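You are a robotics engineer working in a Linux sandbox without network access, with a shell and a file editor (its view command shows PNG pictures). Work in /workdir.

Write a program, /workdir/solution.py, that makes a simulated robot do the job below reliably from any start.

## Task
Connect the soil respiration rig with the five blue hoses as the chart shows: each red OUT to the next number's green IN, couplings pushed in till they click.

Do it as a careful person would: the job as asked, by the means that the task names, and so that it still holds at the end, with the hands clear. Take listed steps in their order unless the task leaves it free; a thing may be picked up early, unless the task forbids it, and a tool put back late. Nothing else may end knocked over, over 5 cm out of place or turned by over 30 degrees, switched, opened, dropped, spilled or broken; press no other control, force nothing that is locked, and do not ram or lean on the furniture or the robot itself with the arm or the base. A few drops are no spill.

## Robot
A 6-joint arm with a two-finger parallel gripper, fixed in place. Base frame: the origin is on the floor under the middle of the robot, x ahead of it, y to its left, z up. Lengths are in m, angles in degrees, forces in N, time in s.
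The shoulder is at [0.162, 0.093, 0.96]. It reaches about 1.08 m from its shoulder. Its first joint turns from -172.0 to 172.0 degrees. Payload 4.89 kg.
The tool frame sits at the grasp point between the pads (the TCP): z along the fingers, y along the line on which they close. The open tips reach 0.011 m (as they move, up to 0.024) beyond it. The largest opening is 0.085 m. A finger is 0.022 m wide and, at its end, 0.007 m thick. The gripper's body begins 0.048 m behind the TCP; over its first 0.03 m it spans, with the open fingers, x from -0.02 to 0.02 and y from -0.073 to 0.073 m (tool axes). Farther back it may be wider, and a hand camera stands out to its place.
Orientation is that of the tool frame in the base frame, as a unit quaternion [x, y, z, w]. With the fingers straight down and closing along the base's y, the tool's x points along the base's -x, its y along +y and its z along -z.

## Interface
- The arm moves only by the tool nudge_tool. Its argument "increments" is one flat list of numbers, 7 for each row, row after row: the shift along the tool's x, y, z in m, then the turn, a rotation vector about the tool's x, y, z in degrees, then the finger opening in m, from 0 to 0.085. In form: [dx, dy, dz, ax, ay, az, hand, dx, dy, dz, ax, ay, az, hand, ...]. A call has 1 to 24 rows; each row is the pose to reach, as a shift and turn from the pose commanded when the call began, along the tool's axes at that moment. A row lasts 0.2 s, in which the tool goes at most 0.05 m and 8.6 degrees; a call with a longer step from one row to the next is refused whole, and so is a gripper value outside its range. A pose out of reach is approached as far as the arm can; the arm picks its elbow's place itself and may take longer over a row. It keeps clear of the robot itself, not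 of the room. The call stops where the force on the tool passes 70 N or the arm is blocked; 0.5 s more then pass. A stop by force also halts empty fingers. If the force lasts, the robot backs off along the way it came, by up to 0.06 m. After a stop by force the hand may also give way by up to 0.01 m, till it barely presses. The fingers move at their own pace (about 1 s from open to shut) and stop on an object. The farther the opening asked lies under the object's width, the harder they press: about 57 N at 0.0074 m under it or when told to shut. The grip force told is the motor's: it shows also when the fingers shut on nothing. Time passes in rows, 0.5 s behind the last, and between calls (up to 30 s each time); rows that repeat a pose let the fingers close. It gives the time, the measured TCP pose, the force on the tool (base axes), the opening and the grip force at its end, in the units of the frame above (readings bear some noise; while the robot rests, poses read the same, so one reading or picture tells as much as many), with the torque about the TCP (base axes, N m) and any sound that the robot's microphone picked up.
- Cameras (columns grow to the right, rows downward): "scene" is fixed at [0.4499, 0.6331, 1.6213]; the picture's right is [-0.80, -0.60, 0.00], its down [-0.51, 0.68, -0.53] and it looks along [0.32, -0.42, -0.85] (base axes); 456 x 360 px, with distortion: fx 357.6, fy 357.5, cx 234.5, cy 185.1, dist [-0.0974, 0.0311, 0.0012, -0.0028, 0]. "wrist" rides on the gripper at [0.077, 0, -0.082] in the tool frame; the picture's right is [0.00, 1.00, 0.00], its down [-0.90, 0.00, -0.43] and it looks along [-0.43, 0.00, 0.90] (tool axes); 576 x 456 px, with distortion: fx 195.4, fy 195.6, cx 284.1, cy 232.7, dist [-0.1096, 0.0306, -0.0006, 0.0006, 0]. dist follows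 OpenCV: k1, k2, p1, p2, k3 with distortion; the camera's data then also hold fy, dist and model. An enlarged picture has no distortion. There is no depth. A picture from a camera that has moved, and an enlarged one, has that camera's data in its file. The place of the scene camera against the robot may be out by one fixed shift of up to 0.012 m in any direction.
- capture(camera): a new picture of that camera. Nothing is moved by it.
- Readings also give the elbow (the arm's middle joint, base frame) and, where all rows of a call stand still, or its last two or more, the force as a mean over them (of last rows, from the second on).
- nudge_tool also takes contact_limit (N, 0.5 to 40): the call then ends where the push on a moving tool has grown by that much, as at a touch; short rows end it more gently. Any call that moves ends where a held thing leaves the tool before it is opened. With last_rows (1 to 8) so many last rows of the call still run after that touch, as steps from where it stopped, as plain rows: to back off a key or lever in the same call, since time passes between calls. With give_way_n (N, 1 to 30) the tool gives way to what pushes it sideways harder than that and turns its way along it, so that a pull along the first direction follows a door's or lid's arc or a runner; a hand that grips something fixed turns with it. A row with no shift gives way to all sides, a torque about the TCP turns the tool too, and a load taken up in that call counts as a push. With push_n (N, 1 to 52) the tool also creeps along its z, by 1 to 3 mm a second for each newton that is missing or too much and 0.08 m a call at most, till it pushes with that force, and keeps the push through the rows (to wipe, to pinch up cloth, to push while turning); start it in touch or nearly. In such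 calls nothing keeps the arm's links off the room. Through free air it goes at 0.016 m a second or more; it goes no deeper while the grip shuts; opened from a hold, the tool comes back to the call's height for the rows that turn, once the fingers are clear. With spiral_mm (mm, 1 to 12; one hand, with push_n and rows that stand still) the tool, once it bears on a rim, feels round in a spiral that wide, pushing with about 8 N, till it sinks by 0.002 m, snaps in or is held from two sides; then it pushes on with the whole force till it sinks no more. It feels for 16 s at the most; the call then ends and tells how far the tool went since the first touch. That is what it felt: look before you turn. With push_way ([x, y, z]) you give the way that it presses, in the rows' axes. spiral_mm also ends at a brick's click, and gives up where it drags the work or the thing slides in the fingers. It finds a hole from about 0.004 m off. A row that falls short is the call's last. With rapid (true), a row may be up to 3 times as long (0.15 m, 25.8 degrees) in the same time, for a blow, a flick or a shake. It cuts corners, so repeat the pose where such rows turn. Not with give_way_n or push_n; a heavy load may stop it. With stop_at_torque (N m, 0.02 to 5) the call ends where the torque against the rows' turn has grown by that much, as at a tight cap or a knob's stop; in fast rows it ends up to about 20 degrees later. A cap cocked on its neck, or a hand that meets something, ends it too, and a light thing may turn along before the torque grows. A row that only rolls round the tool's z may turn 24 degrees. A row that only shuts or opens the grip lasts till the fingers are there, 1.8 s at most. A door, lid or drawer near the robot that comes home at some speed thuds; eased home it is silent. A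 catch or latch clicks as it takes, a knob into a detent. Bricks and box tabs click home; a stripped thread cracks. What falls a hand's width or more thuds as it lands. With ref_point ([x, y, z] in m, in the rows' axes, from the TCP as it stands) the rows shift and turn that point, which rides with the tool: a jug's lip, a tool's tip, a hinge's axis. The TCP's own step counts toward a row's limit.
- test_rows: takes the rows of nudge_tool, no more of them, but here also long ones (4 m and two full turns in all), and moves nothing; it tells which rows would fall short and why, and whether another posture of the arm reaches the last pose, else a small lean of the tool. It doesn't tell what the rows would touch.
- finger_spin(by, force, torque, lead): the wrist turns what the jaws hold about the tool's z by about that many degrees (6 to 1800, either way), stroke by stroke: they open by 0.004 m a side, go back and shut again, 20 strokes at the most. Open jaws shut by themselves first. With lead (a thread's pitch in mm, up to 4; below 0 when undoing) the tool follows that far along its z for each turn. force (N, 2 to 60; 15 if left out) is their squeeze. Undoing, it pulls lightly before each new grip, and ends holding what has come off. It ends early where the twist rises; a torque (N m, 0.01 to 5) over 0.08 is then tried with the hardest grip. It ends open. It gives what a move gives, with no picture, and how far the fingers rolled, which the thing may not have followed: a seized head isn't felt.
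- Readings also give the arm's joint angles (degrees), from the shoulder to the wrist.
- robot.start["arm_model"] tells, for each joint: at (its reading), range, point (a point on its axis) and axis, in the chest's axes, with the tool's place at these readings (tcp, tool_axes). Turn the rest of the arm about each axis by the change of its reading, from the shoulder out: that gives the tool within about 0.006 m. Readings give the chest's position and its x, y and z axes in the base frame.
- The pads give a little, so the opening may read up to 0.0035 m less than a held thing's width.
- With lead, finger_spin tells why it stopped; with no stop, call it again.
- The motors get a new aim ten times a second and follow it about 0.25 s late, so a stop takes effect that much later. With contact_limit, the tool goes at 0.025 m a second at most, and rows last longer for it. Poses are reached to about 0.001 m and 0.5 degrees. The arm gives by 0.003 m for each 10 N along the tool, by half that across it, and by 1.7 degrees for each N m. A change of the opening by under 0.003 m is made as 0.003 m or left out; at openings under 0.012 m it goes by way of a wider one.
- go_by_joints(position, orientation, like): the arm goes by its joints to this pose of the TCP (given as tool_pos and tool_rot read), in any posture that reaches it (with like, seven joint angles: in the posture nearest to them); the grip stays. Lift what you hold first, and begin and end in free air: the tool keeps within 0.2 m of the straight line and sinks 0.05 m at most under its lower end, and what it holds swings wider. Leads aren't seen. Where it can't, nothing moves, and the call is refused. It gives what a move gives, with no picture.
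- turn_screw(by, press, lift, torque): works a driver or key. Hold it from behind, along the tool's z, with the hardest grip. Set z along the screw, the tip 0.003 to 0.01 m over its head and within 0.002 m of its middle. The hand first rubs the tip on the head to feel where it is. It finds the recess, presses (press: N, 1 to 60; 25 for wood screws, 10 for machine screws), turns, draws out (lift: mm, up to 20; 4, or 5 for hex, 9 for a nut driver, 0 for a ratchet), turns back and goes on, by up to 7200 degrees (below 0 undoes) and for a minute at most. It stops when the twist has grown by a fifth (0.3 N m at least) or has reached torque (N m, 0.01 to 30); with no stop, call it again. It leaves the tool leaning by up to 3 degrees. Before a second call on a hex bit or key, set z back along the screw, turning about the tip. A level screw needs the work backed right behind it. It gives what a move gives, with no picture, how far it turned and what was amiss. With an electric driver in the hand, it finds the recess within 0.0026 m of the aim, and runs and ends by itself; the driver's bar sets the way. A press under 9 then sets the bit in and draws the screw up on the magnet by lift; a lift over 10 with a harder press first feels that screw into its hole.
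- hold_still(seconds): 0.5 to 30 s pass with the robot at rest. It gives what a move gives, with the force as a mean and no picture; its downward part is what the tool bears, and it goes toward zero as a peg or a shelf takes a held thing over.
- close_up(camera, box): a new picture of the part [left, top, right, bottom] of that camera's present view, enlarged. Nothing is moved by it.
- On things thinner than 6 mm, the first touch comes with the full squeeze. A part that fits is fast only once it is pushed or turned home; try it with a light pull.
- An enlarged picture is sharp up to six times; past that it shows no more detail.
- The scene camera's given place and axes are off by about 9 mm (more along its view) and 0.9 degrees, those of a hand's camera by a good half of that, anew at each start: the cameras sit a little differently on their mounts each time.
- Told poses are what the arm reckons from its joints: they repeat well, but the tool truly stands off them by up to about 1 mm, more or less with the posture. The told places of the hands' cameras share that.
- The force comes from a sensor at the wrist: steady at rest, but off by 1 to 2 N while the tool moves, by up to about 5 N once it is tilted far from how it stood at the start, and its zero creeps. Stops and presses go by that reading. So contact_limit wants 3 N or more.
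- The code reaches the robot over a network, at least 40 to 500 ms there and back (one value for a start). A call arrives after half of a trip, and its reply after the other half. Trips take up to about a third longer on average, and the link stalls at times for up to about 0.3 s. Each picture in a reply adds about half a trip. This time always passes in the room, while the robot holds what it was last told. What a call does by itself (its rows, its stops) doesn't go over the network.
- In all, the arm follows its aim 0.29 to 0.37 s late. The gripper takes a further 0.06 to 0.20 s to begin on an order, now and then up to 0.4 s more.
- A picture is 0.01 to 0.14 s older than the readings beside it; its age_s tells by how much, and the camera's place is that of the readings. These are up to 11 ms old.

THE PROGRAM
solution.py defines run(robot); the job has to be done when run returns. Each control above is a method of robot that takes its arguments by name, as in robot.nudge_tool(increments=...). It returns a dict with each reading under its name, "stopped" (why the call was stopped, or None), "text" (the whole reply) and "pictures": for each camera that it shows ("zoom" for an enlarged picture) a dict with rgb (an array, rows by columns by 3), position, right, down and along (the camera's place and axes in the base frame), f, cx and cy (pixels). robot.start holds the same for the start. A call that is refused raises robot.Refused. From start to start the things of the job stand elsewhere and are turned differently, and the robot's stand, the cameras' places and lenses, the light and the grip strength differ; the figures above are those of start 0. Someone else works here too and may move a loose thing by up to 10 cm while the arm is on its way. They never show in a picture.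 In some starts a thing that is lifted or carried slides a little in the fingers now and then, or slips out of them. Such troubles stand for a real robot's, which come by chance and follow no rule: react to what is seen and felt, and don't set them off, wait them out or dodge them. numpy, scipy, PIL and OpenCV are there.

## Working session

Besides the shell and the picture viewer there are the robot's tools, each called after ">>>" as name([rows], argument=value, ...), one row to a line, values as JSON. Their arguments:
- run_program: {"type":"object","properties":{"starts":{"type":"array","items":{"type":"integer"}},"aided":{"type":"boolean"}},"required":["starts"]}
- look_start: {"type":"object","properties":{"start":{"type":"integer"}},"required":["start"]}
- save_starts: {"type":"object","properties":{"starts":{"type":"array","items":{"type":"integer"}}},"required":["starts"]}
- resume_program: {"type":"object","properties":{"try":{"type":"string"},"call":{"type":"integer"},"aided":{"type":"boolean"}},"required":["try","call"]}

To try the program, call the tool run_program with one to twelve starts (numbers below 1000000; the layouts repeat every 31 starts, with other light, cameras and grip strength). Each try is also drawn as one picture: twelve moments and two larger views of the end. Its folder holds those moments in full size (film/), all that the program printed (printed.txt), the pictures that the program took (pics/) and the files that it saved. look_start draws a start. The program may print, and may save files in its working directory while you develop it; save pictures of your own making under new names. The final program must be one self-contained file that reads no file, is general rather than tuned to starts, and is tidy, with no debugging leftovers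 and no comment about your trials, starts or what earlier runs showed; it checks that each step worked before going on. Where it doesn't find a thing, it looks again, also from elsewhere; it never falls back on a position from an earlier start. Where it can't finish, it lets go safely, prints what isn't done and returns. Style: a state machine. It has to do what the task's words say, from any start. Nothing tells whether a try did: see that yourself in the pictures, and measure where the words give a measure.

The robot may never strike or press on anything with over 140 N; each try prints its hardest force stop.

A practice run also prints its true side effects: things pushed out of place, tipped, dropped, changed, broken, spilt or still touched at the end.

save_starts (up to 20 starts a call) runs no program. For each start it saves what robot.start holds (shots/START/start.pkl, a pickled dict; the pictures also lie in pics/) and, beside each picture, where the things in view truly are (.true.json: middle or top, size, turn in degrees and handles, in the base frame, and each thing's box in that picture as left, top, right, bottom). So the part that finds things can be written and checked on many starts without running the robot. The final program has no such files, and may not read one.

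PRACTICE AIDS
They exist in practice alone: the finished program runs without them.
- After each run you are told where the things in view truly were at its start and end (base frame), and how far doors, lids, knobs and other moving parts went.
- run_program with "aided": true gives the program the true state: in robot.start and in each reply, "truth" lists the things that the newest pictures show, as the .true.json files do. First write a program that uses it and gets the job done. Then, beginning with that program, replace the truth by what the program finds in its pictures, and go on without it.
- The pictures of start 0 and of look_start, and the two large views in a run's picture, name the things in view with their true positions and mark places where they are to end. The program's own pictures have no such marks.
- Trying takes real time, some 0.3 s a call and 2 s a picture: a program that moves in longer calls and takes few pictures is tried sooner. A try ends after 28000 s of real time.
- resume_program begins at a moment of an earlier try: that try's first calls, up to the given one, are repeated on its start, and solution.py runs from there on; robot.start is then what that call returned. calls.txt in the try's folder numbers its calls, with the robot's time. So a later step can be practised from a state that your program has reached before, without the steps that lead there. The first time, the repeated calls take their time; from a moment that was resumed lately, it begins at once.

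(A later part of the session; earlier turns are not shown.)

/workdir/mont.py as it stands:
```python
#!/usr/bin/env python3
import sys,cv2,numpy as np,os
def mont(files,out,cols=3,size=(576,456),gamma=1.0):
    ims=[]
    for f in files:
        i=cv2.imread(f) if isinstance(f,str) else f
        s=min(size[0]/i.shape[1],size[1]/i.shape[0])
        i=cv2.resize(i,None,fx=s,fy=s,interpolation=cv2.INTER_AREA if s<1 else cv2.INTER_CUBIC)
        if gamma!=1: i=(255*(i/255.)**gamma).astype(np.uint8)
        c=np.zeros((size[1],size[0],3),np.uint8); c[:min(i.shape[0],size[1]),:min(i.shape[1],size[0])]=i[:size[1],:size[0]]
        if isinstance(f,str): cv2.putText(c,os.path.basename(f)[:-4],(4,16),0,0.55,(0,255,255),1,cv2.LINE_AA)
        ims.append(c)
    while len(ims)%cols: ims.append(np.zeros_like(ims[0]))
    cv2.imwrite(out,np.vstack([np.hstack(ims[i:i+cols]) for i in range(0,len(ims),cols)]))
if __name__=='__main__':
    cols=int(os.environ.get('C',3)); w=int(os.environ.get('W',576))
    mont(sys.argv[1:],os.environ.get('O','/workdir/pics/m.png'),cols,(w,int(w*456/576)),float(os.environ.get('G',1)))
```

```bash
cd /workdir && sed -n 1,330p src/80_job.py
```

```text
State = enum.Enum("State", "FIND_RIG SURVEY PICK TURN_UP CHOOSE_PORT PLUG CHECK_SEAT PRESS_HOME FETCH "
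                           "BRING SEARCH RECOVER PUT_DOWN HANG_BACK LAST_LOOK END")


class Job:
    """The state machine. Each state is a method that returns the next one; a setback leads to RECOVER."""

    MOST_SETBACKS = 20

    def __init__(self, robot):
        self.arm = Arm(robot)
        self.eye = Eye(robot, self.arm)
        self.rig = None
        self.setbacks = 0
        self.target = None          # the coupling to take next, what lies beside it, and the way to come at it
        self.held = None            # the coupling in the fingers, in the tool's frame
        self.port = None            # the port being worked on
        self.heading = None         # the level way along which the hand comes to that port
        self.side = 1               # 1 if the free end hangs left of the hand, else -1
        self.hanging = None         # where the free end of the half connected hose should hang
        self.failed = None          # the state that had the last setback
        self.presses = 0
        self.last_looks = 0

    def run(self):
        state = State.FIND_RIG
        while state is not State.END and self.setbacks < self.MOST_SETBACKS + 4:
            try:
                state = getattr(self, state.name.lower())()
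            except (Setback, self.arm.robot.Refused) as setback:
                print(f"{state.name}: {setback}")
                self.setbacks += 1
                self.failed, state = state, State.RECOVER
        self.report()

    def report(self):
        if self.rig is None:
            print("Not done: the rig was not found, no hose is connected.")
            return
        for first, second in self.rig.links:
            if not first.state == second.state == "home":
                print(f"Not done: {first.name} to {second.name}.")

    # Shared steps

    def back_off(self):
        """Takes the hand into the free air before the rig."""
        arm, rig = self.arm, self.rig
        ahead, left, up = rig.local(arm.pos)
        if ahead > -0.15 or up < 0.16 or arm.joints[4] > FOLD_OPEN:
            if up < 0.06:
                arm.move(arm.pos + 0.06 * Z, step=0.02)
            pos = rig.at(min(ahead, -0.16), left, max(up, 0.18))
            arm.move(pos, self.eased(pos, arm.rot, arm.joints), step=0.025)

    def eased(self, pos, rot, joints):
        """rot, if need be turned about the vertical, so that it is in reach at pos with no spin from these joints."""
        for swivel in (0, 12, -12, 25, -25, 45, -45):
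            solved = self.arm.solve(pos, turn(Z, swivel) @ rot)
            if solved is not None and joints is not None and abs(solved[5] - joints[5]) < 120:
                return turn(Z, swivel) @ rot
        raise Setback("no pose is in reach there")

    def travel(self, pos, rot, opening=None):
        """Goes to a pose by way of the free air before the rig."""
        self.back_off()
        ahead, left, up = self.rig.local(pos)
        above = self.rig.at(min(ahead, -0.16), left, max(up, 0.19))
        self.arm.move(above, self.eased(above, rot, self.arm.solve(pos, rot, 0.5, FOLD_SHUT + 4)), opening)
        self.arm.move(pos, rot, step=0.025)

    def take(self):
        """Takes the target by its sleeve, after a close look from two sides."""
        arm = self.arm
        coupling, balls, wanted = self.target
        grasp = plan_grasp(arm, coupling, balls, wanted)
        if grasp is None:
            raise Setback("the coupling is out of reach")
        hover = grasp.pos - 0.06 * grasp.belly
        views = []
        aside = [hover - 0.03 * grasp.belly - 0.04 * coupling.axis + side * grasp.rot[:, 1] for side in (0.03, -0.03, 0)]
        self.travel(next((pos for pos in aside if arm.reaches([pos, hover], grasp.rot)), hover), grasp.rot, 0.075)
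        for _ in range(2):
            arm.rest(0.5)
            views.append(self.eye.enlarge(box_grid(coupling.middle, 0.036, 0.072), clear=False))
            if len(views) == 1:
                arm.move(hover, grasp.rot, step=0.02)
        found = find_couplings(views, box_grid(coupling.middle, 0.008, 0.002), directions(coupling.axis, 20, 8), 1)
        if not found:
            raise Setback("the coupling is no longer where it was")
        coupling = refine(views, found[0], 0.001, 3)
        coupling.middle[2] = max(coupling.middle[2], arm.floor + SLEEVE_RADIUS)
        grasp = plan_grasp(arm, coupling, balls, grasp.belly, rolls=(0, 5, -5))
        if grasp is None:
            raise Setback("the coupling is out of reach")
        arm.move(grasp.pos - 0.03 * grasp.belly, grasp.rot, grasp.opening, step=0.015)
        arm.settle(grasp.pos - 0.03 * grasp.belly, grasp.rot)
        if arm.rows(arm.path(grasp.pos, grasp.rot, 0.005, 2), contact_limit=8)["stopped"]:
            if norm(grasp.pos - arm.pos) > 0.003:
                raise Setback("the fingers met something on their way")
            arm.rows([(arm.pos - 0.003 * grasp.belly, arm.rot)])
        arm.grip(0.0)
        self.check_grip()
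        self.held = Coupling(arm.rot.T @ (coupling.middle - arm.pos) * [1, 0, 1],
                             unit(arm.rot.T @ coupling.axis * [1, 0, 1]), 0)

    def check_grip(self):
        if abs(self.arm.gap - 2 * SLEEVE_RADIUS) > 0.003:
            raise Setback("the fingers do not hold a sleeve")

    def look_at_held(self):
        """Measures how far the coupling has slid or plainly turned in the fingers."""
        arm = self.arm
        arm.rest(0.5)
        self.check_grip()
        axis, side = arm.rot @ self.held.axis, arm.rot[:, 1]
        pivot = arm.pos + arm.rot @ self.held.middle - GRIP_BEHIND * axis
        view = self.eye.enlarge([pivot + 0.048 * axis, pivot - 0.042 * axis], clear=False)
        along, aside, tilt = np.array(list(itertools.product(
            GRIP_BEHIND + np.arange(-0.016, 0.0161, 0.0005), np.arange(-0.002, 0.0021, 0.0005),
            [0] + [sign * degrees for degrees in range(9, 46, 4) for sign in (1, -1)]))).T[..., None]
        axes = Rotation.from_rotvec(tilt * side, degrees=True).apply(axis)
        middles = pivot + along * axes
        scores = sum(likeness([view], middles + aside * side, axes, blur, True) for blur in (0.0004, 0.0008)) / 2
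        best = np.argmax(scores - 0.07 * (tilt[:, 0] != 0))
        if scores[best] < 0.25:
            raise Setback("the coupling is not seen in the fingers")
        self.held = Coupling(arm.rot.T @ (middles[best] - arm.pos), arm.rot.T @ axes[best], scores[best])

    def upright(self, tip, heading):
        """The tool's pose that holds the coupling upright with its tip there."""
        lean = np.degrees(np.arctan2(self.held.axis[0], self.held.axis[2]))
        rot = hand_frame(-Z, heading, lean)
        return tip - rot @ (self.held.middle + TIP * self.held.axis), rot

    def way_in(self, port, heading):
        """What it costs to plug a port from that heading: the lack of room, or infinity out of reach."""
        pos, rot = self.upright(port.place + (SEATED - TIP) * Z, heading)
        places = [pos + 0.005 * Z, pos + 0.06 * Z, pos + 0.06 * Z - 0.04 * heading, pos + 0.06 * Z - 0.09 * heading]
        if not self.arm.reaches(places, rot, 4.0, FOLD_SHUT):
            return np.inf
        balls = self.rig.balls(without=port)
        room = min(hand_room(place, rot, 0.023, balls, self.arm.floor) for place in places)
        return 1000 * max(0.004 - room, 0)

    def choose_heading(self):
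        """Sets the heading nearest to straight ahead that leaves room at the port."""
        cost, swivel = min((self.way_in(self.port, turn(Z, swivel) @ self.rig.ahead) + abs(swivel) / 10, swivel)
                           for swivel in (0, 10, -10, 20, -20, 30, -30))
        if not np.isfinite(cost):
            raise Setback(f"{self.port.name} is out of reach")
        self.heading = turn(Z, swivel) @ self.rig.ahead

    def let_go(self):
        """Opens round a coupling and draws the hand away along the fingers."""
        self.arm.grip(0.023)
        self.held = None
        self.arm.move(self.arm.pos - 0.09 * self.arm.rot[:, 2], step=0.015)

    def find_bore(self, pos, rot):
        """Lowers the tip from over pos and feels round if it meets the rim; whether it is in the bore then."""
        arm, deep = self.arm, pos[2] - 0.003
        arm.move(np.r_[arm.pos[:2], pos[2] + 0.012], step=0.01)
        arm.move(pos + 0.012 * Z, rot, step=0.01, swing=3)
        arm.move(pos + 0.004 * Z, rot, step=0.004, contact_limit=8)
        arm.settle(pos + 0.004 * Z, rot)
        if arm.press_down(deep - 0.0025, 20) > deep:
            arm.move(arm.pos + 0.002 * Z, rot)
            arm.rows([(arm.pos, arm.rot)] * 5, push_n=9, spiral_mm=5, push_way=(arm.rot.T @ -Z).tolist())
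            self.check_grip()
            tip = arm.pos + arm.rot @ (self.held.middle + TIP * self.held.axis)
            arm.move(*self.upright(tip, self.heading), swing=2)
            if arm.press_down(deep - 0.0025, 20) > deep:
                return False
        return arm.clicked or arm.hemmed_in()

    def look_at_ports(self, ports, swivels=()):
        """Pictures of the couplings in these ports: from two sides, or else from where the hand is."""
        rig = self.rig
        span = [port.place + side * rig.left + up * Z for port in ports for side, up in ((-0.02, -0.02), (0.02, 0.075))]
        if not swivels:
            return [self.eye.enlarge(span, clear=False)]
        self.back_off()
        middle, views = np.mean([port.place for port in ports], 0), []
        for swivel in swivels:
            heading = turn(Z, swivel) @ rig.ahead
            self.eye.go(middle - 0.25 * heading + 0.07 * Z, middle, heading, 10, 0.085)
            views.append(self.eye.enlarge(span))
        return views

    def unplugged(self, couplings):
        """Those of the couplings that stand in no port."""
        return [coupling for coupling in couplings
                if all(norm(coupling.middle - port.place - SEATED * Z) > 0.012 for port in self.rig.ports if port.state)]

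    def next_work(self):
        """The state that goes on with the job when the hand is empty."""
        ports = self.rig.ports
        for state, waiting in ((State.CHECK_SEAT, [port for port in ports if port.state == "in"]),
                               (State.FETCH, [port for port in ports if port.mate.state and not port.state])):
            if waiting:
                self.port = waiting[0]
                return state
        self.port = None
        return State.LAST_LOOK if all(port.state for port in ports) else State.SURVEY

    # States

    def find_rig(self):
        """Finds the ports, and from them how the hand camera truly sits."""
        arm, eye = self.arm, self.eye
        arm.move(np.r_[arm.pos[:2], max(arm.pos[2], 1.05)], opening=0.085)
        shift = np.array([(0, 0, 0), (-0.08, 0.15, 0.05), (-0.08, -0.15, 0.05), (0.1, 0, 0.05)][self.setbacks % 4])
        views = []
        for y in (0.1, 0.3):
            eye.go(np.array([0.55, y, 1.2]) + shift, np.array([0.85, 0.2, 0.85]) + shift * [1, 1, 0], X, 12)
            views += [eye.picture([u - 112, 76, u + 112, 253]) for u in (112, 288, 464)]
        places = rough_ports(views)
        if places is None:
            raise Setback("no row of ports is seen")
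        views = []
        for spots in (RIG_VIEWS, MORE_RIG_VIEWS):
            rig = Rig(places)
            arm.floor = rig.table
            for ahead, left, up, swivel, raise_by in spots:
                eye.go(rig.at(ahead, left, up), rig.at(0, left, PORT_HEIGHT), turn(Z, swivel) @ rig.ahead, raise_by)
                views += [eye.enlarge(rig.at([[-0.03], [0.03]], left + np.array(part), PORT_HEIGHT))
                          for part in ((-0.21, 0.01), (-0.01, 0.21))]
            for view in views:
                view.set_mount(np.zeros(6))
            eye.mount, places, reds = calibrate(views, rig.table + PORT_HEIGHT)
            if len(places) == 10:
                break
        rig = Rig(places)
        rig.chain(places, reds)
        self.rig, arm.floor = rig, rig.table
        return State.SURVEY

    def survey(self):
        """Looks over the table and chooses a coupling of a hose that nothing lies on."""
        arm, rig = self.arm, self.rig
        self.back_off()
        swap = self.setbacks % 2
        spots = [(-0.29 if (number + swap) % 2 else -0.17, left) for number, left in enumerate((-0.33, -0.11, 0.11, 0.33))]
        views = []
        for ahead, left in spots if rig.local(arm.pos)[1] < 0 else spots[::-1]:
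            self.eye.go(rig.at(ahead, left, 0.39), rig.at(-0.2, left, 0), rig.ahead, 22, 0.085)
            views += [self.eye.picture([u - 161, 0, u + 161, 255]) for u in (161, 415)]
        table = Table(views, rig)
        choices = []
        for index, coupling in enumerate(table.couplings):
            balls = np.r_[table.beside(index), rig.balls()]
            grasp = plan_grasp(arm, coupling, balls, -Z, rolls=(0, 5, -5))
            if grasp is not None:
                cost = grasp.cost + 1000 * max(table.burden(index) + 0.004, 0) * 2 + 20 * max(0.33 - coupling.score, 0)
                choices.append((cost, (coupling, balls, -Z)))
        if not choices:
            return State.SEARCH
        self.target = min(choices, key=lambda choice: choice[0])[1]
        return State.PICK

    def pick(self):
        self.take()
        self.arm.move(self.arm.pos + 0.1 * Z, step=0.015)
        self.check_grip()
        return State.TURN_UP

    def turn_up(self):
        """Brings the coupling upright. The wrist spins while the fingers point down, so the hose hangs clear."""
        arm, rig = self.arm, self.rig
        left = np.clip(rig.local(arm.pos)[1], -0.25, 0.25)
        high = rig.at(-0.17, left, 0.25)
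        arm.move(high, self.eased(high, fingers_down(arm.rot), arm.joints), step=0.015, swing=4)
        arm.move(rig.at(-0.23, left, 0.25), hand_frame(-rig.ahead, -Z, 90), step=0.02, swing=6)
        arm.move(*self.upright(rig.at(-0.13, left, 0.18), rig.ahead), step=0.02, swing=5)
        arm.rest(1.0)
        self.look_at_held()
        middle = arm.pos + arm.rot @ self.held.middle
        scores = {}
        for side in (1, -1):
            place = middle + side * HANG_ASIDE * rig.left - HANG_BELOW * Z
            view = self.eye.enlarge(box_grid(place, [0.01, 0.05, 0.06], 0.02), clear=False)
            found = find_couplings([view], box_grid(place, 0.024, 0.003), directions(-Z, 40), 1)
            scores[side] = found[0].score if found else 0
        self.side = max(scores, key=scores.get)
        if scores[self.side] < 0.2:
            raise Setback("the hose's other end does not hang free")
        return State.CHOOSE_PORT

    def choose_port(self):
        """Chooses an open link, and a heading with which the free end comes to hang before its second port."""
        rig, side = self.rig, self.side
        links = [sorted(link, key=lambda port: side * port.place @ rig.left)
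                 for link in rig.links if not (link[0].state or link[1].state)]
        links.sort(key=lambda link: -side * link[0].place @ rig.left)
        choices = [(self.way_in(link[0], turn(Z, side * swivel) @ rig.ahead) + (45 - swivel) / 5 + rank, swivel, link[0])
                   for rank, link in enumerate(links) for swivel in (45, 38, 32, 26)]
        cost, swivel, self.port = min(choices, key=lambda choice: choice[0])
        if not np.isfinite(cost):
            raise Setback("no port is in reach with this end")
        self.heading = turn(Z, side * swivel) @ rig.ahead
        self.hanging = self.port.place + side * HANG_ASIDE * np.cross(Z, self.heading) + (SEATED - HANG_BELOW) * Z
        pos, rot = self.upright(self.port.place + 0.06 * Z - 0.09 * self.heading, self.heading)
        self.travel(pos, rot)
        return State.PLUG

    def plug(self):
        """Sets the tip into the port, feeling for the bore if it meets the rim, and pushes till it clicks."""
        arm, port, heading = self.arm, self.port, self.heading
        arm.move(*self.upright(port.place + 0.035 * Z, heading), step=0.015, swing=4)
        self.look_at_held()
        pos, rot = self.upright(port.place, heading)
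        arm.clicked = False
        if not any(self.find_bore(pos + shift * heading, rot) for shift in (0, 0.004, -0.004)):
            raise Setback(f"the tip did not find the bore of {port.name}")
        port.state = "in"
        corner = (rot @ [PAD_HALF, 0, PAD_END])[2]
        arm.press_down(max(pos[2] + SEATED - TIP - 0.004, port.place[2] - corner + 0.001), 46)
        self.let_go()
        return State.CHECK_SEAT

    def check_seat(self):
        """Looks whether the sleeve sits on its collar."""
        port = self.port
        rise = rise_of(port, self.look_at_ports([port])) if self.arm.clicked else None
        if rise is None or rise >= MOST_RISE:
            rise = rise_of(port, self.look_at_ports([port], (15, -15)))
        if rise is None:
```

```bash
cd /workdir && sed -n 331,800p src/80_job.py
```

```text
            port.state, self.arm.clicked, self.presses = None, False, 0
            raise Setback(f"no coupling stands in {port.name}")
        if rise < MOST_RISE and (self.arm.clicked or self.presses):
            port.state, self.arm.clicked, self.presses = "home", False, 0
            return self.next_work()
        self.target = Coupling(port.place + (SEATED + rise) * Z, -Z, 0)
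        return State.PRESS_HOME

    def press_home(self):
        """Takes the ferrule, so that the pads bear on the sleeve's shoulder, and presses firmly."""
        arm = self.arm
        self.presses += 1
        if self.presses > 3:
            self.presses = 0
            raise Setback(f"the coupling in {self.port.name} does not go home")
        axis = turn(Y, 55) @ Z
        self.held = Coupling([PAD_HALF, 0, PAD_END] + (0.002 - SLEEVE_BACK) * axis, axis, 0)
        self.choose_heading()
        pos, rot = self.upright(self.target.middle - TIP * Z, self.heading)
        self.travel(pos - 0.05 * self.heading, rot, 0.023)
        arm.move(pos, rot, step=0.005, contact_limit=8)
        arm.grip(0.0)
        arm.clicked = False
        arm.press_down(pos[2] - 0.014, 52)
        self.let_go()
        return State.CHECK_SEAT

    def fetch(self):
        """Finds the free end of the half connected hose."""
        arm, rig = self.arm, self.rig
        self.back_off()
        arm.rest(1.0)
        views = []
        for swivel in (25 * self.side, -25 * self.side):
            heading = turn(Z, swivel) @ rig.ahead
            self.eye.go(self.hanging - 0.19 * heading + 0.13 * Z, self.hanging, heading, 10, 0.085)
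            views.append(self.eye.enlarge(box_grid(self.hanging, [0.02, 0.08, 0.08], 0.04)))
        found = self.unplugged(find_couplings(views, box_grid(self.hanging, 0.04, 0.003), directions(-Z, 50), 3, 0.22))
        if not found:
            return State.SEARCH
        self.target = found[0], rig.balls(), rig.ahead
        return State.BRING

    def bring(self):
        """Takes the second end and carries it up before the lids and to its port."""
        arm, rig, port = self.arm, self.rig, self.port
        self.take()
        arm.move(arm.pos + 0.04 * Z - 0.015 * rig.ahead, step=0.01)
        self.choose_heading()
        for tip in (rig.at(-0.055, rig.local(arm.pos)[1], PORT_HEIGHT + 0.035), port.place + 0.045 * (Z - self.heading)):
            arm.move(*self.upright(tip, self.heading), step=0.012, swing=4)
        return State.PLUG

    def search(self):
        """Looks round the rig for a coupling that hangs or lies elsewhere than expected."""
        arm, rig = self.arm, self.rig
        self.back_off()
        balls = rig.balls()
        for left in (-0.24, 0, 0.24) if self.port is None else [rig.local(self.port.mate.place)[1]]:
            spots = rig.at(*(box_grid(0, [0.13, 0.15, 0.07], 0.004) + [-0.02, left, 0.076]).T)
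            views, found = [], []
            for ahead, aside, up in ((-0.26, 0.1, 0.25), (-0.26, -0.1, 0.25), (-0.14, 0, 0.38)):
                self.eye.go(rig.at(ahead, left + aside, up), rig.at(-0.02, left, 0.07), rig.ahead, 20, 0.085)
                views.append(self.eye.picture([127, 0, 449, 255]))
            for pair in itertools.combinations(views, 2):
                found += self.unplugged(find_couplings(pair, spots, directions(Z, 180), 10, 0.22))
            for coupling in sorted(found, key=lambda coupling: -coupling.score):
                wanted = unit(rig.ahead - Z)
                if (self.port is None or rig.local(coupling.middle)[2] > 0.02) and plan_grasp(arm, coupling, balls, wanted):
                    self.target = coupling, balls, wanted
                    return State.PICK if self.port is None else State.BRING
        raise Setback("no free coupling that can be taken is seen")

    def recover(self):
        """Empties the hand and takes it into the free air; the job then goes on from what is known."""
        arm, port = self.arm, self.port
        if self.rig is None:
            return State.FIND_RIG if self.setbacks < self.MOST_SETBACKS else State.END
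        arm.rest(0.5)
        if self.held is not None and arm.gap > 0.003 and self.setbacks < self.MOST_SETBACKS + 3:
            if port is None or not port.state:
                return State.HANG_BACK if port is not None and port.mate.state else State.PUT_DOWN
        if self.failed is State.PLUG:
            port.state = "in"
        if arm.opening < 0.02:
            arm.grip(0.023)
        self.held = None
        if self.failed is State.RECOVER:
            left = np.clip(self.rig.local(arm.pos)[1], -0.25, 0.25)
            arm.move(self.rig.at(-0.2, left, 0.3), hand_frame(-Z, self.rig.ahead, 30), step=0.015, swing=3)
        self.back_off()
        return self.next_work() if self.setbacks < self.MOST_SETBACKS else State.END

    def put_down(self):
        """Lays the held hose on the table, along the row of ports."""
        arm, rig = self.arm, self.rig
        arm.move(arm.pos + 0.02 * Z, step=0.01)
        self.back_off()
        side = 1 if rig.local(arm.pos)[1] < 0 else -1
        high = rig.at(-0.2, -0.1 * side, 0.25)
        arm.move(high, self.eased(high, fingers_down(arm.rot), arm.joints), step=0.02, swing=5)
        rot = hand_frame(unit(side * rig.left + 0.4 * rig.ahead), -Z, 55)
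        arm.move(high, rot, swing=5)
        arm.move(rig.at(-0.13, 0.16 * side, 0.07), rot, step=0.015)
        arm.rows([(arm.pos - 0.004 * row * Z, rot) for row in range(1, 10)], contact_limit=5)
        self.let_go()
        self.failed = None
        return State.RECOVER

    def hang_back(self):
        """Brings the second end back before the rig and lets it hang there."""
        arm, rig = self.arm, self.rig
        arm.move(arm.pos + 0.02 * Z, step=0.01)
        _, left, up = rig.local(arm.pos)
        between = rig.local((self.port.place + self.port.mate.place) / 2)[1]
        arm.move(rig.at(-0.08, left, up), step=0.012)
        arm.move(rig.at(-0.08, between, 0.1), step=0.012)
        self.let_go()
        self.failed = None
        return State.RECOVER

    def last_look(self):
        """Looks at all couplings once more; one that isn't plainly on its seat is seen to again."""
        rig = self.rig
        self.last_looks += 1
        groups = [rig.ports[:3], rig.ports[3:7], rig.ports[7:]]
        for group in sorted(groups, key=lambda group: norm(group[0].place - self.arm.pos)):
            views = self.look_at_ports(group, (12, -12))
            for port in group:
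                rise = rise_of(port, views)
                if rise is None or rise >= MOST_RISE:
                    port.state = "in"
        if self.last_looks < 3 and any(port.state == "in" for port in rig.ports):
            return self.next_work()
        self.back_off()
        return State.END


RIG_VIEWS = [  # ahead, left, up, swivel, raise_by
    (-0.05, 0.2, 0.33, 0, 20), (-0.22, 0.12, 0.28, 0, 15), (-0.22, -0.12, 0.28, 0, 15), (-0.05, -0.2, 0.33, 0, 20),
    (-0.06, -0.08, 0.35, -60, 20), (-0.06, 0.08, 0.35, 60, 20), (-0.15, 0, 0.33, 150, 5)]
MORE_RIG_VIEWS = [(-0.12, left, 0.36, 0, 20) for left in (0.36, 0.18, 0, -0.18, -0.36)]


def run(robot):
    Job(robot).run()
```

```bash
cd /workdir && cat dev.py && cat off.py && cat t7.py && cat t8.py && cat ed.py && ls runs | tail -20 && ls runs/026_start2 && cat runs/026_start2/printed.txt | tail -60
```

```text
# ---------------- development logging ----------------
import pickle,warnings
np.set_printoptions(precision=4,suppress=True,linewidth=200)
LOG=[]
class Spy:
    def __init__(s,r): s.r=r; s.start=r.start; s.Refused=r.Refused; s.truth=r.start.get('truth'); s.n=0; s.t=0
    def __getattr__(s,k):
        f=getattr(s.r,k)
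        def g(**kw):
            q=f(**kw); s.n+=1; s.t=q.get('time_s',s.t)
            if q.get('pictures'): s.truth=q.get('truth')
            if q.get('heard') and q['heard']!='snap': print('  heard',q['heard'],'call',s.n)
            if 'spiral_mm' in kw: print('  spiral',q.get('the tool went since the first touch'),str(q['stopped'])[17:45],'call',s.n)
            return q
        return g
def vs(views): return [('view',{k:v for k,v in w.__dict__.items() if k!='tones'}) for w in views]
def err(c,F=np.eye(3)):
    T=[t for t in (SPY.truth or []) if t['name']=='hose coupling']
    if not T: return ''
    t=min(T,key=lambda t:norm(t['centre']-c.middle))
    return '%s t%d/%d'%(((c.middle-t['centre'])@F*1000).round(1),angle(c.axis,-Z),t['tilt'])
def wrap(cls,name,after):
    f=getattr(cls,name) if cls else globals()[name]
    def g(*a,**k):
        r=f(*a,**k); after(r,*a,**k); return r
    if cls: setattr(cls,name,g)
    else: globals()[name]=g
def _fc(r,views,spots,axes,most,*a,**k):
    LOG.append(dict(kind='find',n=SPY.n,views=vs(views),box=(spots.min(0),spots.max(0)),most=most,found=[tuple(c) for c in r],truth=SPY.truth))
wrap(None,'find_couplings',_fc)
def _rf(r,views,guess,*a,**k):
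    if len(a)==2 and a[0]==0.001: print('  close %.2f'%r.score,r.middle.round(3),err(r))
wrap(None,'refine',_rf)
_lah=Job.look_at_held
def lah(job):
    old=job.held
    try: _lah(job)
    finally:
        R=job.arm.rot; h=job.held; hd=unit(R[:,2]*[1,1,0]); c=Coupling(job.arm.pos+R@h.middle,R@h.axis,0)
        LOG.append(dict(kind='held',n=SPY.n,views=vs([LASTVIEW[0]]),old=tuple(old),found=tuple(c),truth=SPY.truth,pos=job.arm.pos,rot=R))
        print('  held %.2f moved'%h.score,((h.middle-old.middle)*1000).round(1),'lean %.0f'%np.degrees(np.arctan2(h.axis[0],h.axis[2])),'err',err(c,np.c_[hd,np.cross(Z,hd),Z]))
Job.look_at_held=lah
LASTVIEW=[None]
wrap(Eye,'picture',lambda r,*a,**k:LASTVIEW.__setitem__(0,r))
_hi=Arm.hemmed_in
def hi(arm):
    F=[arm.force]; rows=arm.rows
    arm.rows=lambda *a,**k:(rows(*a,**k),F.append(arm.force))
    r=_hi(arm); del arm.rows
    print('  wiggle',r,((np.array(F[1:])-F[0])@arm.rot[:,1]).round(1)); return r
Arm.hemmed_in=hi
def _pd(r,arm,lowest,most): print('  press',most,'%.1f'%((r-lowest)*1000),'click' if arm.clicked else '','left',arm.force.round(0))
wrap(Arm,'press_down',_pd)
def _ri(r,port,views):
    LOG.append(dict(kind='rise',n=SPY.n,views=vs(views),port=port.place,found=r,truth=SPY.truth))
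    T=[t for t in (SPY.truth or []) if t['name']=='hose coupling' and norm(t['centre']-port.place)<0.04]
    print('  rise',len(views),port.name,r if r is None else round(r*1000,1),[t['centre'][2] for t in T])
wrap(None,'rise_of',_ri)
def _tb(r,t,views,rig):
    LOG.append(dict(kind='table',n=SPY.n,rig={k:v for k,v in rig.__dict__.items() if k not in('ports','links')},views=vs(views),couplings=[tuple(c) for c in t.couplings],hoses=t.hoses))
    LOG[-2]['views']=[]
    print('  table',len(t.couplings),'burden',[round(t.burden(i)*1000) for i in range(len(t.couplings))])
wrap(Table,'__init__',_tb)
def _state(name):
    f=getattr(Job,name)
    def g(s):
        print(name.upper(),'call',SPY.n,'t %.0f'%SPY.t); return f(s)
    setattr(Job,name,g)
for st in State:
    if hasattr(Job,st.name.lower()): _state(st.name.lower())
def run(robot):
    global SPY,JOB
    import sys,io
    SPY=Spy(robot); JOB=Job(SPY)
    out=sys.stdout; buf=sys.stdout=io.StringIO()
    try: JOB.run()
    finally:
        sys.stdout=out; text=buf.getvalue(); open('log.txt','w').write(text)
        pickle.dump(LOG,open('d.pkl','wb'))
        for l in [l for l in text.splitlines() if ': ' in l or 'heard' in l][:12]: print(l[:110])
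        print('spirals',text.count('spiral'),'presses',text.count('PRESS_HOME call'),'home',sum(p.state=='home' for p in JOB.rig.ports) if JOB.rig else None)
import glob,pickle,time
for f in sorted(glob.glob('/workdir/src/[0-9]*.py')): exec(compile(open(f).read(),f,'exec'))
np.set_printoptions(precision=4,suppress=True,linewidth=200)
def mk(cls,d):
    o=cls.__new__(cls); o.__dict__.update(d); return o
def load(f):
    D=pickle.load(open(f,'rb'))
    for k in ('rough','cal','table'):
        if k in D: D[k]=[mk(View,d) for d in D[k]]
    if 'rig' in D: D['rig']=mk(Rig,D['rig'])
    return D
from mont import mont
class FakeRobot:
    def __init__(s,n=0): s.start=pickle.load(open(f'/workdir/shots/{n}/start.pkl','rb'))
    def capture(s,camera): return {'pictures':{'wrist':s.start['pictures']['wrist']}}
def frame(axis,belly,al):
    axis=np.array(axis,float); belly=np.array(belly,float); c,s=np.cos(np.radians(al)),np.sin(np.radians(al))
    z=c*axis+s*belly; x=s*axis-c*belly
    return np.stack([x,np.cross(z,x),z],1)
def fakerig(x,y): return Rig(np.array([[x,y-0.275,0.847],[x,y+0.275,0.847]]))
def load2(f):
    def c(o):
        if isinstance(o,tuple) and len(o)==2 and isinstance(o[0],str) and o[0]=='view': return mk(View,o[1])
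        if isinstance(o,dict): return {k:c(v) for k,v in o.items()}
        if isinstance(o,list): return [c(v) for v in o]
        return o
    D=c(pickle.load(open(f,'rb')))
    if 'rig' in D: D['rig']=mk(Rig,D['rig'])
    return D
def draw(view, c, im=None, col=(0,255,255)):
    im = np.ascontiguousarray((255*(view.rgb[...,::-1]/255.)**0.7).astype(np.uint8)) if im is None else im
    P=outline(view,c.middle[None],c.axis[None])[0]
    for p in view.project(P[0]): cv2.circle(im,tuple(int(round(x*16)) for x in p),16,col,-1,cv2.LINE_AA,4)
    return im
from off import *
import sys
d=sys.argv[1]; lo,hi=int(sys.argv[2]),int(sys.argv[3])
L=load2(d+'/d.pkl'); ims=[]; seen=set()
for l in L:
    if not lo<=l['n']<=hi: continue
    for v in l['views']:
        k=v.rgb.tobytes()[:3000]
        if k in seen: continue
        seen.add(k)
        im=np.ascontiguousarray((255*(v.rgb[...,::-1]/255.)**0.75).astype(np.uint8))
        if l['kind']=='find':
            for c in l['found']: draw(v,Coupling(*c),im)
        im=np.ascontiguousarray(im[::-1,::-1]); cv2.putText(im,'%s %d'%(l['kind'],l['n']),(5,25),0,0.8,(0,255,255),2); ims.append(im)
print(len(ims)); mont(ims[:20],'pics/m.png',int(sys.argv[4]) if len(sys.argv)>4 else 4,(440,348))
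from off import *
import sys
d=sys.argv[1]
L=load2(d+'/d.pkl'); ims=[]
for l in L:
    if l['kind']!='table': continue
    rig=mk(Rig,l['rig']); a,b=np.meshgrid(np.arange(0.0,-0.34,-0.001),np.arange(0.43,-0.43,-0.001),indexing='ij')
    P=rig.at(a,b,0.004); S=np.array([v.sample(P,v.rgb.astype(np.float32)) for v in l['views']])
    im=np.ascontiguousarray(np.nan_to_num(np.nanmedian(S,0))[...,::-1].astype(np.uint8))
    for c in l['couplings']:
        q=rig.local(c[0]); cv2.putText(im,'%.2f'%c[2],(int((0.43-q[1])*1000)+8,int(-q[0]*1000)),0,0.45,(0,255,255),1)
    cv2.putText(im,str(l['n']),(5,25),0,0.8,(0,255,255),2); ims.append(im)
mont(ims,'pics/m.png',2,(860,340),0.8)
class Ed:
    def __init__(s,p): s.p=p; s.s=open(p).read()
    def rep(s,a,b,cnt=1):
        assert s.s.count(a)==cnt,(a,s.s.count(a)); s.s=s.s.replace(a,b)
    def between(s,a,b,new):
        i=s.s.index(a); j=s.s.index(b,i); s.s=s.s[:i]+new+s.s[j:]
    def __enter__(s): return s
    def __exit__(s,t,*a):
        if t is None: open(s.p,'w').write(s.s)
019_start10
020_start10
020_start17
020_start3
020_start6
021_start10
021_start17
021_start3
021_start6
022_start3
022_start6
023_start6
024_start6
025_start6
026_start0
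026_start1
026_start2
026_start3
026_start5
026_start6
calls.txt
d.pkl
film
film.png
log.txt
pics
printed.txt
solution.py
SEARCH: no free coupling that can be taken is seen
  heard thud call 550
BRING: the fingers met something on their way
BRING: the fingers met something on their way
BRING: the fingers met something on their way
BRING: the fingers met something on their way
BRING: the fingers met something on their way
BRING: the fingers met something on their way
BRING: the fingers met something on their way
BRING: the fingers met something on their way
BRING: the fingers met something on their way
BRING: the fingers met something on their way
spirals 6 presses 1 home 9
```

View /workdir/start0/pics/000_scene.png

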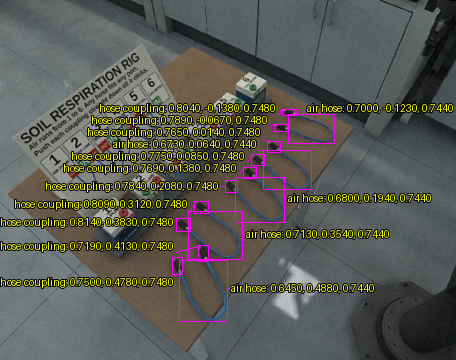

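```bash
cd /workdir && sed -n 1,400p runs/026_start2/log.txt | cut -c1-150 | head -190
```

```text
FIND_RIG call 1 t 0
SURVEY call 31 t 26
  table 10 burden [2, -8, -8, -8, 2, -2, -8, -8, -2, -8]
PICK call 45 t 41
  close 0.48 [0.645 0.409 0.748] [ 0.6 -0.5  0.1] t90/90
TURN_UP call 58 t 71
  held 0.52 moved [-1.2 -0.  -0.9] lean 55 err [ 0.4 -0.4  1.3] t0/1
CHOOSE_PORT call 67 t 87
PLUG call 70 t 94
  held 0.45 moved [0. 0. 0.] lean 55 err [-0.  -0.4  1.1] t0/1
  press 20 -1.1  left [-4.  4.  6.]
  wiggle False [-1.8  5.7  1.4]
  press 20 5.7  left [-1.  4.  4.]
  spiral [-0.0026, 0.0049, -0.0052]  it sank and bears again, or call 97
  press 20 -1.3  left [-1.  4.  5.]
  wiggle False [-4.9  2.4  0.7]
  press 20 5.1  left [-2.  4.  5.]
  spiral [0.0017, -0.003, -0.0054]  it sank and bears again, or call 116
  press 20 -2.1  left [-1.  4.  4.]
  wiggle True [-4.1  3.6  0.5]
  press 46 0.7 click left [-1.  6.  5.]
CHECK_SEAT call 132 t 190
  rise 1 OUT 5 -0.2 [0.859]
FETCH call 133 t 190
BRING call 139 t 198
  close 0.60 [ 0.734 -0.058  0.794] [ 0.4 -0.9  0.4] t15/17
PLUG call 154 t 219
  held 0.54 moved [0. 0. 0.] lean 45 err [ 0.6 -0.   1.2] t0/4
  press 20 -0.8  left [-4.  2.  3.]
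  wiggle True [-3.   3.5  1.3]
  press 46 3.9 click left [-3.  2.  2.]
CHECK_SEAT call 180 t 249
  rise 1 IN 6 0.0 [0.859]
SURVEY call 181 t 249
  table 8 burden [3, -2, -2, -8, 3, -8, -8, -8]
PICK call 194 t 260
  close 0.46 [0.648 0.178 0.748] [ 1.1 -0.8  0.4] t87/90
TURN_UP call 206 t 286
  held 0.53 moved [-0.8 -0.  -0.6] lean 55 err [-0.4  0.2  1. ] t0/3
CHOOSE_PORT call 215 t 301
PLUG call 218 t 307
  held 0.48 moved [-0.4 -0.  -0.3] lean 55 err [ 0.4 -0.2  1.9] t0/3
  press 20 -0.5  left [1. 0. 3.]
  wiggle True [-2.6  4.3  1.4]
  press 46 1.9 click left [-2. -1.  6.]
CHECK_SEAT call 244 t 338
  rise 1 IN 2 -0.2 [0.859]
FETCH call 245 t 338
BRING call 251 t 346
  close 0.68 [0.725 0.388 0.796] [ 0.1 -0.9  1.4] t15/17
PLUG call 266 t 366
  held 0.44 moved [-0.4  0.  -0.4] lean 45 err [0.2 0.  0.9] t0/3
  press 20 -0.7  left [-6.  2.  3.]
  wiggle False [-2.3  3.7  0.4]
  press 20 5.9  left [-2.  3.  5.]
  spiral [-0.0055, 0.0009, -0.0064]  it sank and bears again, or call 293
  press 20 -0.0  left [-1.  2.  2.]
  wiggle True [-4.   3.4  1. ]
  press 46 3.5 click left [-1.  2.  4.]
CHECK_SEAT call 309 t 424
  rise 1 OUT 1 -0.2 [0.859]
SURVEY call 310 t 424
  table 6 burden [1, -1, -1, 1, -8, -8]
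PICK call 323 t 435
  close 0.48 [0.679 0.313 0.748] [ 1.  -1.5  0.5] t91/90
TURN_UP call 337 t 466
  held 0.55 moved [-0.8  0.  -0.6] lean 55 err [ 0.3 -0.5  0.7] t0/1
CHOOSE_PORT call 346 t 482
PLUG call 349 t 488
  held 0.50 moved [ 0.  0. -0.] lean 55 err [-0.1 -0.3  0.8] t0/1
  press 20 -0.4  left [-3. -1.  3.]
  wiggle False [-4.9  2.5 -0.1]
  press 20 5.3  left [ 0. -2.  4.]
  spiral [-0.0033, -0.0025, -0.0069]  it sank and bears again, or call 376
  press 20 -1.2  left [-0. -1.  2.]
  wiggle True [-3.2  4.1  0.7]
  press 46 3.1 click left [ 0. -1.  2.]
CHECK_SEAT call 389 t 539
  rise 1 IN 3 0.0 [0.859]
FETCH call 390 t 539
BRING call 396 t 547
  close 0.61 [0.724 0.229 0.796] [ 0.7 -1.1  1.4] t15/17
PLUG call 411 t 568
  held 0.41 moved [-0.  0.  0.] lean 45 err [-0.   0.2  0.8] t0/3
  press 20 5.0  left [-1.  1.  2.]
  spiral [-0.003, 0.0002, -0.0065]  it sank and bears again, or call 426
  press 20 -0.8  left [-2.  2. -1.]
  wiggle True [-3.2  2.8  0.5]
  press 46 2.4 click left [0. 2. 3.]
CHECK_SEAT call 441 t 612
  rise 1 OUT 2 -0.2 [0.859]
SURVEY call 442 t 612
  table 4 burden [2, -1, 2, -1]
PICK call 455 t 623
  close 0.41 [ 0.562 -0.059  0.749] [ 0.3 -0.6  1.4] t92/90
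TURN_UP call 469 t 654
  held 0.51 moved [3.7 0.  2.6] lean 55 err [ 4.5 -0.   0.1] t0/5
CHOOSE_PORT call 478 t 671
PLUG call 481 t 676
  held 0.45 moved [ 0. -0.  0.] lean 55 err [ 3.9 -0.   0.5] t0/4
  press 20 -1.2  left [3. 3. 4.]
  wiggle True [-4.9  3.4  0.5]
  press 46 6.4  left [2. 3. 4.]
CHECK_SEAT call 510 t 711
  rise 2 OUT 4 6.0 [0.865]
PRESS_HOME call 515 t 717
  press 52 4.8 click left [3. 3. 4.]
CHECK_SEAT call 534 t 743
  rise 1 OUT 4 -0.2 [0.859]
FETCH call 535 t 743
SEARCH call 541 t 750
SEARCH: no free coupling that can be taken is seen
RECOVER call 548 t 758
  heard thud call 550
FETCH call 550 t 768
BRING call 555 t 774
  close 0.46 [0.702 0.032 0.774] [ 2.3 -2.  -0.1] t15/16
PLUG call 570 t 799
  held 0.49 moved [-0.4 -0.  -0.4] lean 45 err [ 2.5 -0.2  0.8] t0/2
  press 20 -0.9  left [-0.  2.  3.]
  wiggle True [-2.7  4.7  0.5]
  press 46 3.5 click left [0. 2. 5.]
CHECK_SEAT call 595 t 829
  rise 1 IN 5 -0.2 [0.859]
SURVEY call 596 t 829
  table 3 burden [-8, -8, -8]
PICK call 609 t 840
  close 0.47 [0.628 0.015 0.749] [ 0.6 -1.5  1.1] t92/90
TURN_UP call 623 t 868
  held 0.56 moved [-0.4 -0.  -0.3] lean 55 err [-0.2  0.4  1.2] t0/2
CHOOSE_PORT call 632 t 883
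PLUG call 635 t 888
  held 0.45 moved [0.4 0.  0.3] lean 55 err [-0.2 -0.1  0.5] t0/2
  press 20 5.1  left [-1. -1.  2.]
  spiral [-0.0006, -0.0009, -0.0062]  it sank and bears again, or call 650
  press 20 -1.3  left [-1. -0.  2.]
  wiggle True [-4.1  3.1  0.9]
  press 46 2.7 click left [0. 0. 3.]
CHECK_SEAT call 664 t 929
  rise 1 IN 4 0.3 [0.859]
FETCH call 665 t 929
BRING call 671 t 936
  close 0.64 [0.75  0.131 0.805] [ 0.3 -1.   1.2] t21/22
BRING: the fingers met something on their way
RECOVER call 682 t 952
FETCH call 684 t 956
BRING call 689 t 961
  close 0.63 [0.751 0.131 0.805] [ 0.5 -1.   0.9] t21/22
BRING: the fingers met something on their way
RECOVER call 700 t 978
FETCH call 702 t 981
BRING call 707 t 987
  close 0.63 [0.75  0.131 0.805] [-0.3 -1.1  1. ] t21/22
BRING: the fingers met something on their way
RECOVER call 718 t 1004
FETCH call 720 t 1007
BRING call 725 t 1012
  close 0.63 [0.751 0.131 0.805] [ 0.6 -1.   1. ] t21/23
BRING: the fingers met something on their way
RECOVER call 735 t 1029
FETCH call 737 t 1032
BRING call 742 t 1038
  close 0.63 [0.75  0.131 0.805] [ 0.2 -1.1  1.1] t21/23
BRING: the fingers met something on their way
RECOVER call 752 t 1054
FETCH call 754 t 1057
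BRING call 759 t 1063
  close 0.63 [0.75  0.131 0.805] [ 0.5 -1.2  1.1] t21/23
BRING: the fingers met something on their way
RECOVER call 770 t 1080
FETCH call 772 t 1083
BRING call 777 t 1089
  close 0.63 [0.75  0.131 0.805] [-0.2 -1.   1.2] t21/23
BRING: the fingers met something on their way
RECOVER call 788 t 1106
FETCH call 790 t 1110
BRING call 795 t 1115
  close 0.63 [0.75  0.131 0.805] [-0.6 -1.2  1. ] t22/23
BRING: the fingers met something on their way
RECOVER call 806 t 1133
FETCH call 808 t 1136
BRING call 813 t 1142
  close 0.63 [0.752 0.131 0.805] [ 0.9 -1.3  1. ] t21/23
BRING: the fingers met something on their way
RECOVER call 824 t 1158
FETCH call 826 t 1162
BRING call 831 t 1167
  close 0.63 [0.751 0.131 0.805] [ 0.2 -1.2  0.9] t21/23
BRING: the fingers met something on their way
RECOVER call 841 t 1184
```

View /workdir/runs/026_start2/film.png

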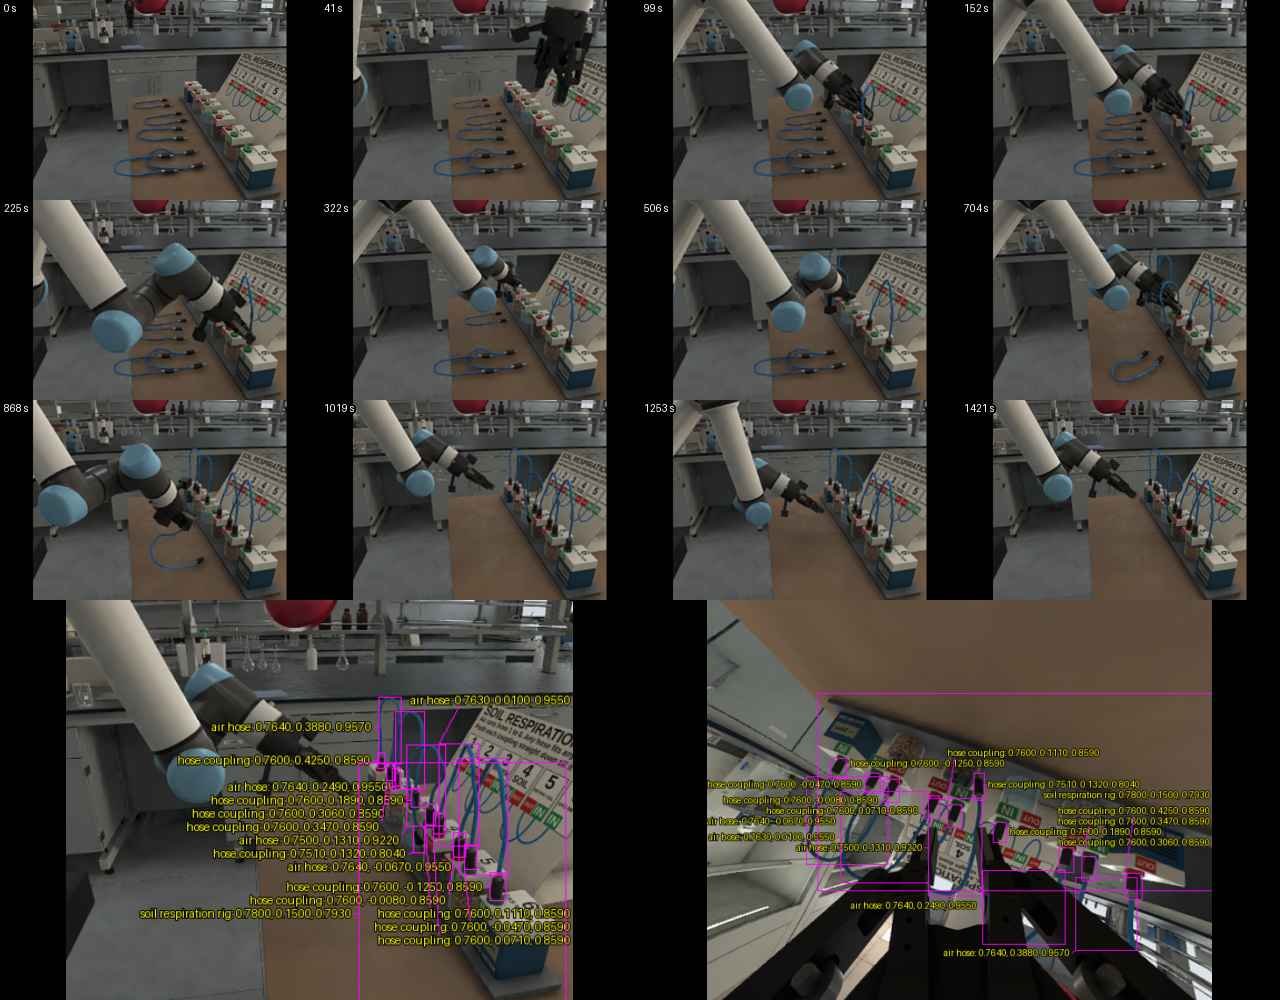

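```bash
cd /workdir && python3 t7.py runs/026_start2 660 690 3 && head -c 1500 runs/026_start2/calls.txt && sed -n 660,684p runs/026_start2/calls.txt | cut -c1-200
```

```text
7
1 0.1 s capture
2 1.0 s nudge_tool
3 3.7 s nudge_tool
4 3.8 s close_up
5 3.9 s close_up
6 4.0 s close_up
7 5.8 s nudge_tool
8 5.8 s close_up
9 5.9 s close_up
10 6.0 s close_up
11 8.4 s nudge_tool
12 8.5 s close_up
13 8.6 s close_up
14 10.3 s nudge_tool
15 10.4 s close_up
16 10.5 s close_up
17 12.7 s nudge_tool
18 12.7 s close_up
19 12.8 s close_up
20 14.6 s nudge_tool
21 14.6 s close_up
22 14.7 s close_up
23 17.3 s nudge_tool
24 17.4 s close_up
25 17.4 s close_up
26 21.6 s nudge_tool
27 21.7 s close_up
28 21.8 s close_up
29 25.5 s nudge_tool
30 25.6 s close_up
31 25.7 s close_up
32 27.6 s nudge_tool
33 32.3 s nudge_tool
34 33.9 s nudge_tool
35 33.9 s close_up
36 34.0 s close_up
37 36.2 s nudge_tool
38 36.2 s close_up
39 36.3 s close_up
40 38.6 s nudge_tool
41 38.7 s close_up
42 38.8 s close_up
43 41.0 s nudge_tool
44 41.0 s close_up
45 41.1 s close_up
46 51.9 s nudge_tool
47 56.6 s nudge_tool
48 58.8 s nudge_tool
49 60.1 s nudge_tool
50 61.1 s hold_still
51 61.2 s close_up
52 62.5 s nudge_tool
53 63.6 s hold_still
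54 63.7 s close_up
55 65.3 s nudge_tool
56 67.4 s nudge_tool
57 68.9 s nudge_tool
58 71.0 s nudge_tool
59 73.8 s nudge_tool
60 78.5 s nudge_tool
61 81.2 s nudge_tool
62 84.3 s nudge_tool
63 85.9 s hold_still
64 86.9 s hold_still
65 87.0 s close_up
66 87.6 s close_up
67 87.7 s close_up
68 89.0 s nudge_tool
69 91.9 s nudge_tool
70 93.5 s nudge_tool
71 95.6 s nudge_tool
72 96.7 s hold_still
73 96.8 s close_up
74 98.6 s nudge_tool
75 99.5 s nudge_tool
76 100.6 s nudge_t660 923.2 s nudge_tool
661 924.4 s nudge_tool
662 925.5 s nudge_tool
663 926.6 s nudge_tool
664 928.7 s nudge_tool
665 928.8 s close_up
666 930.3 s nudge_tool
667 931.9 s hold_still
668 933.2 s nudge_tool
669 933.3 s close_up
670 935.6 s nudge_tool
671 935.7 s close_up
672 939.5 s nudge_tool
673 941.4 s nudge_tool
674 943.1 s nudge_tool
675 944.2 s hold_still
676 944.2 s close_up
677 945.6 s nudge_tool
678 946.6 s hold_still
679 946.7 s close_up
680 949.8 s nudge_tool
681 950.7 s nudge_tool
682 952.3 s nudge_tool
683 953.4 s hold_still
684 955.5 s nudge_tool
```

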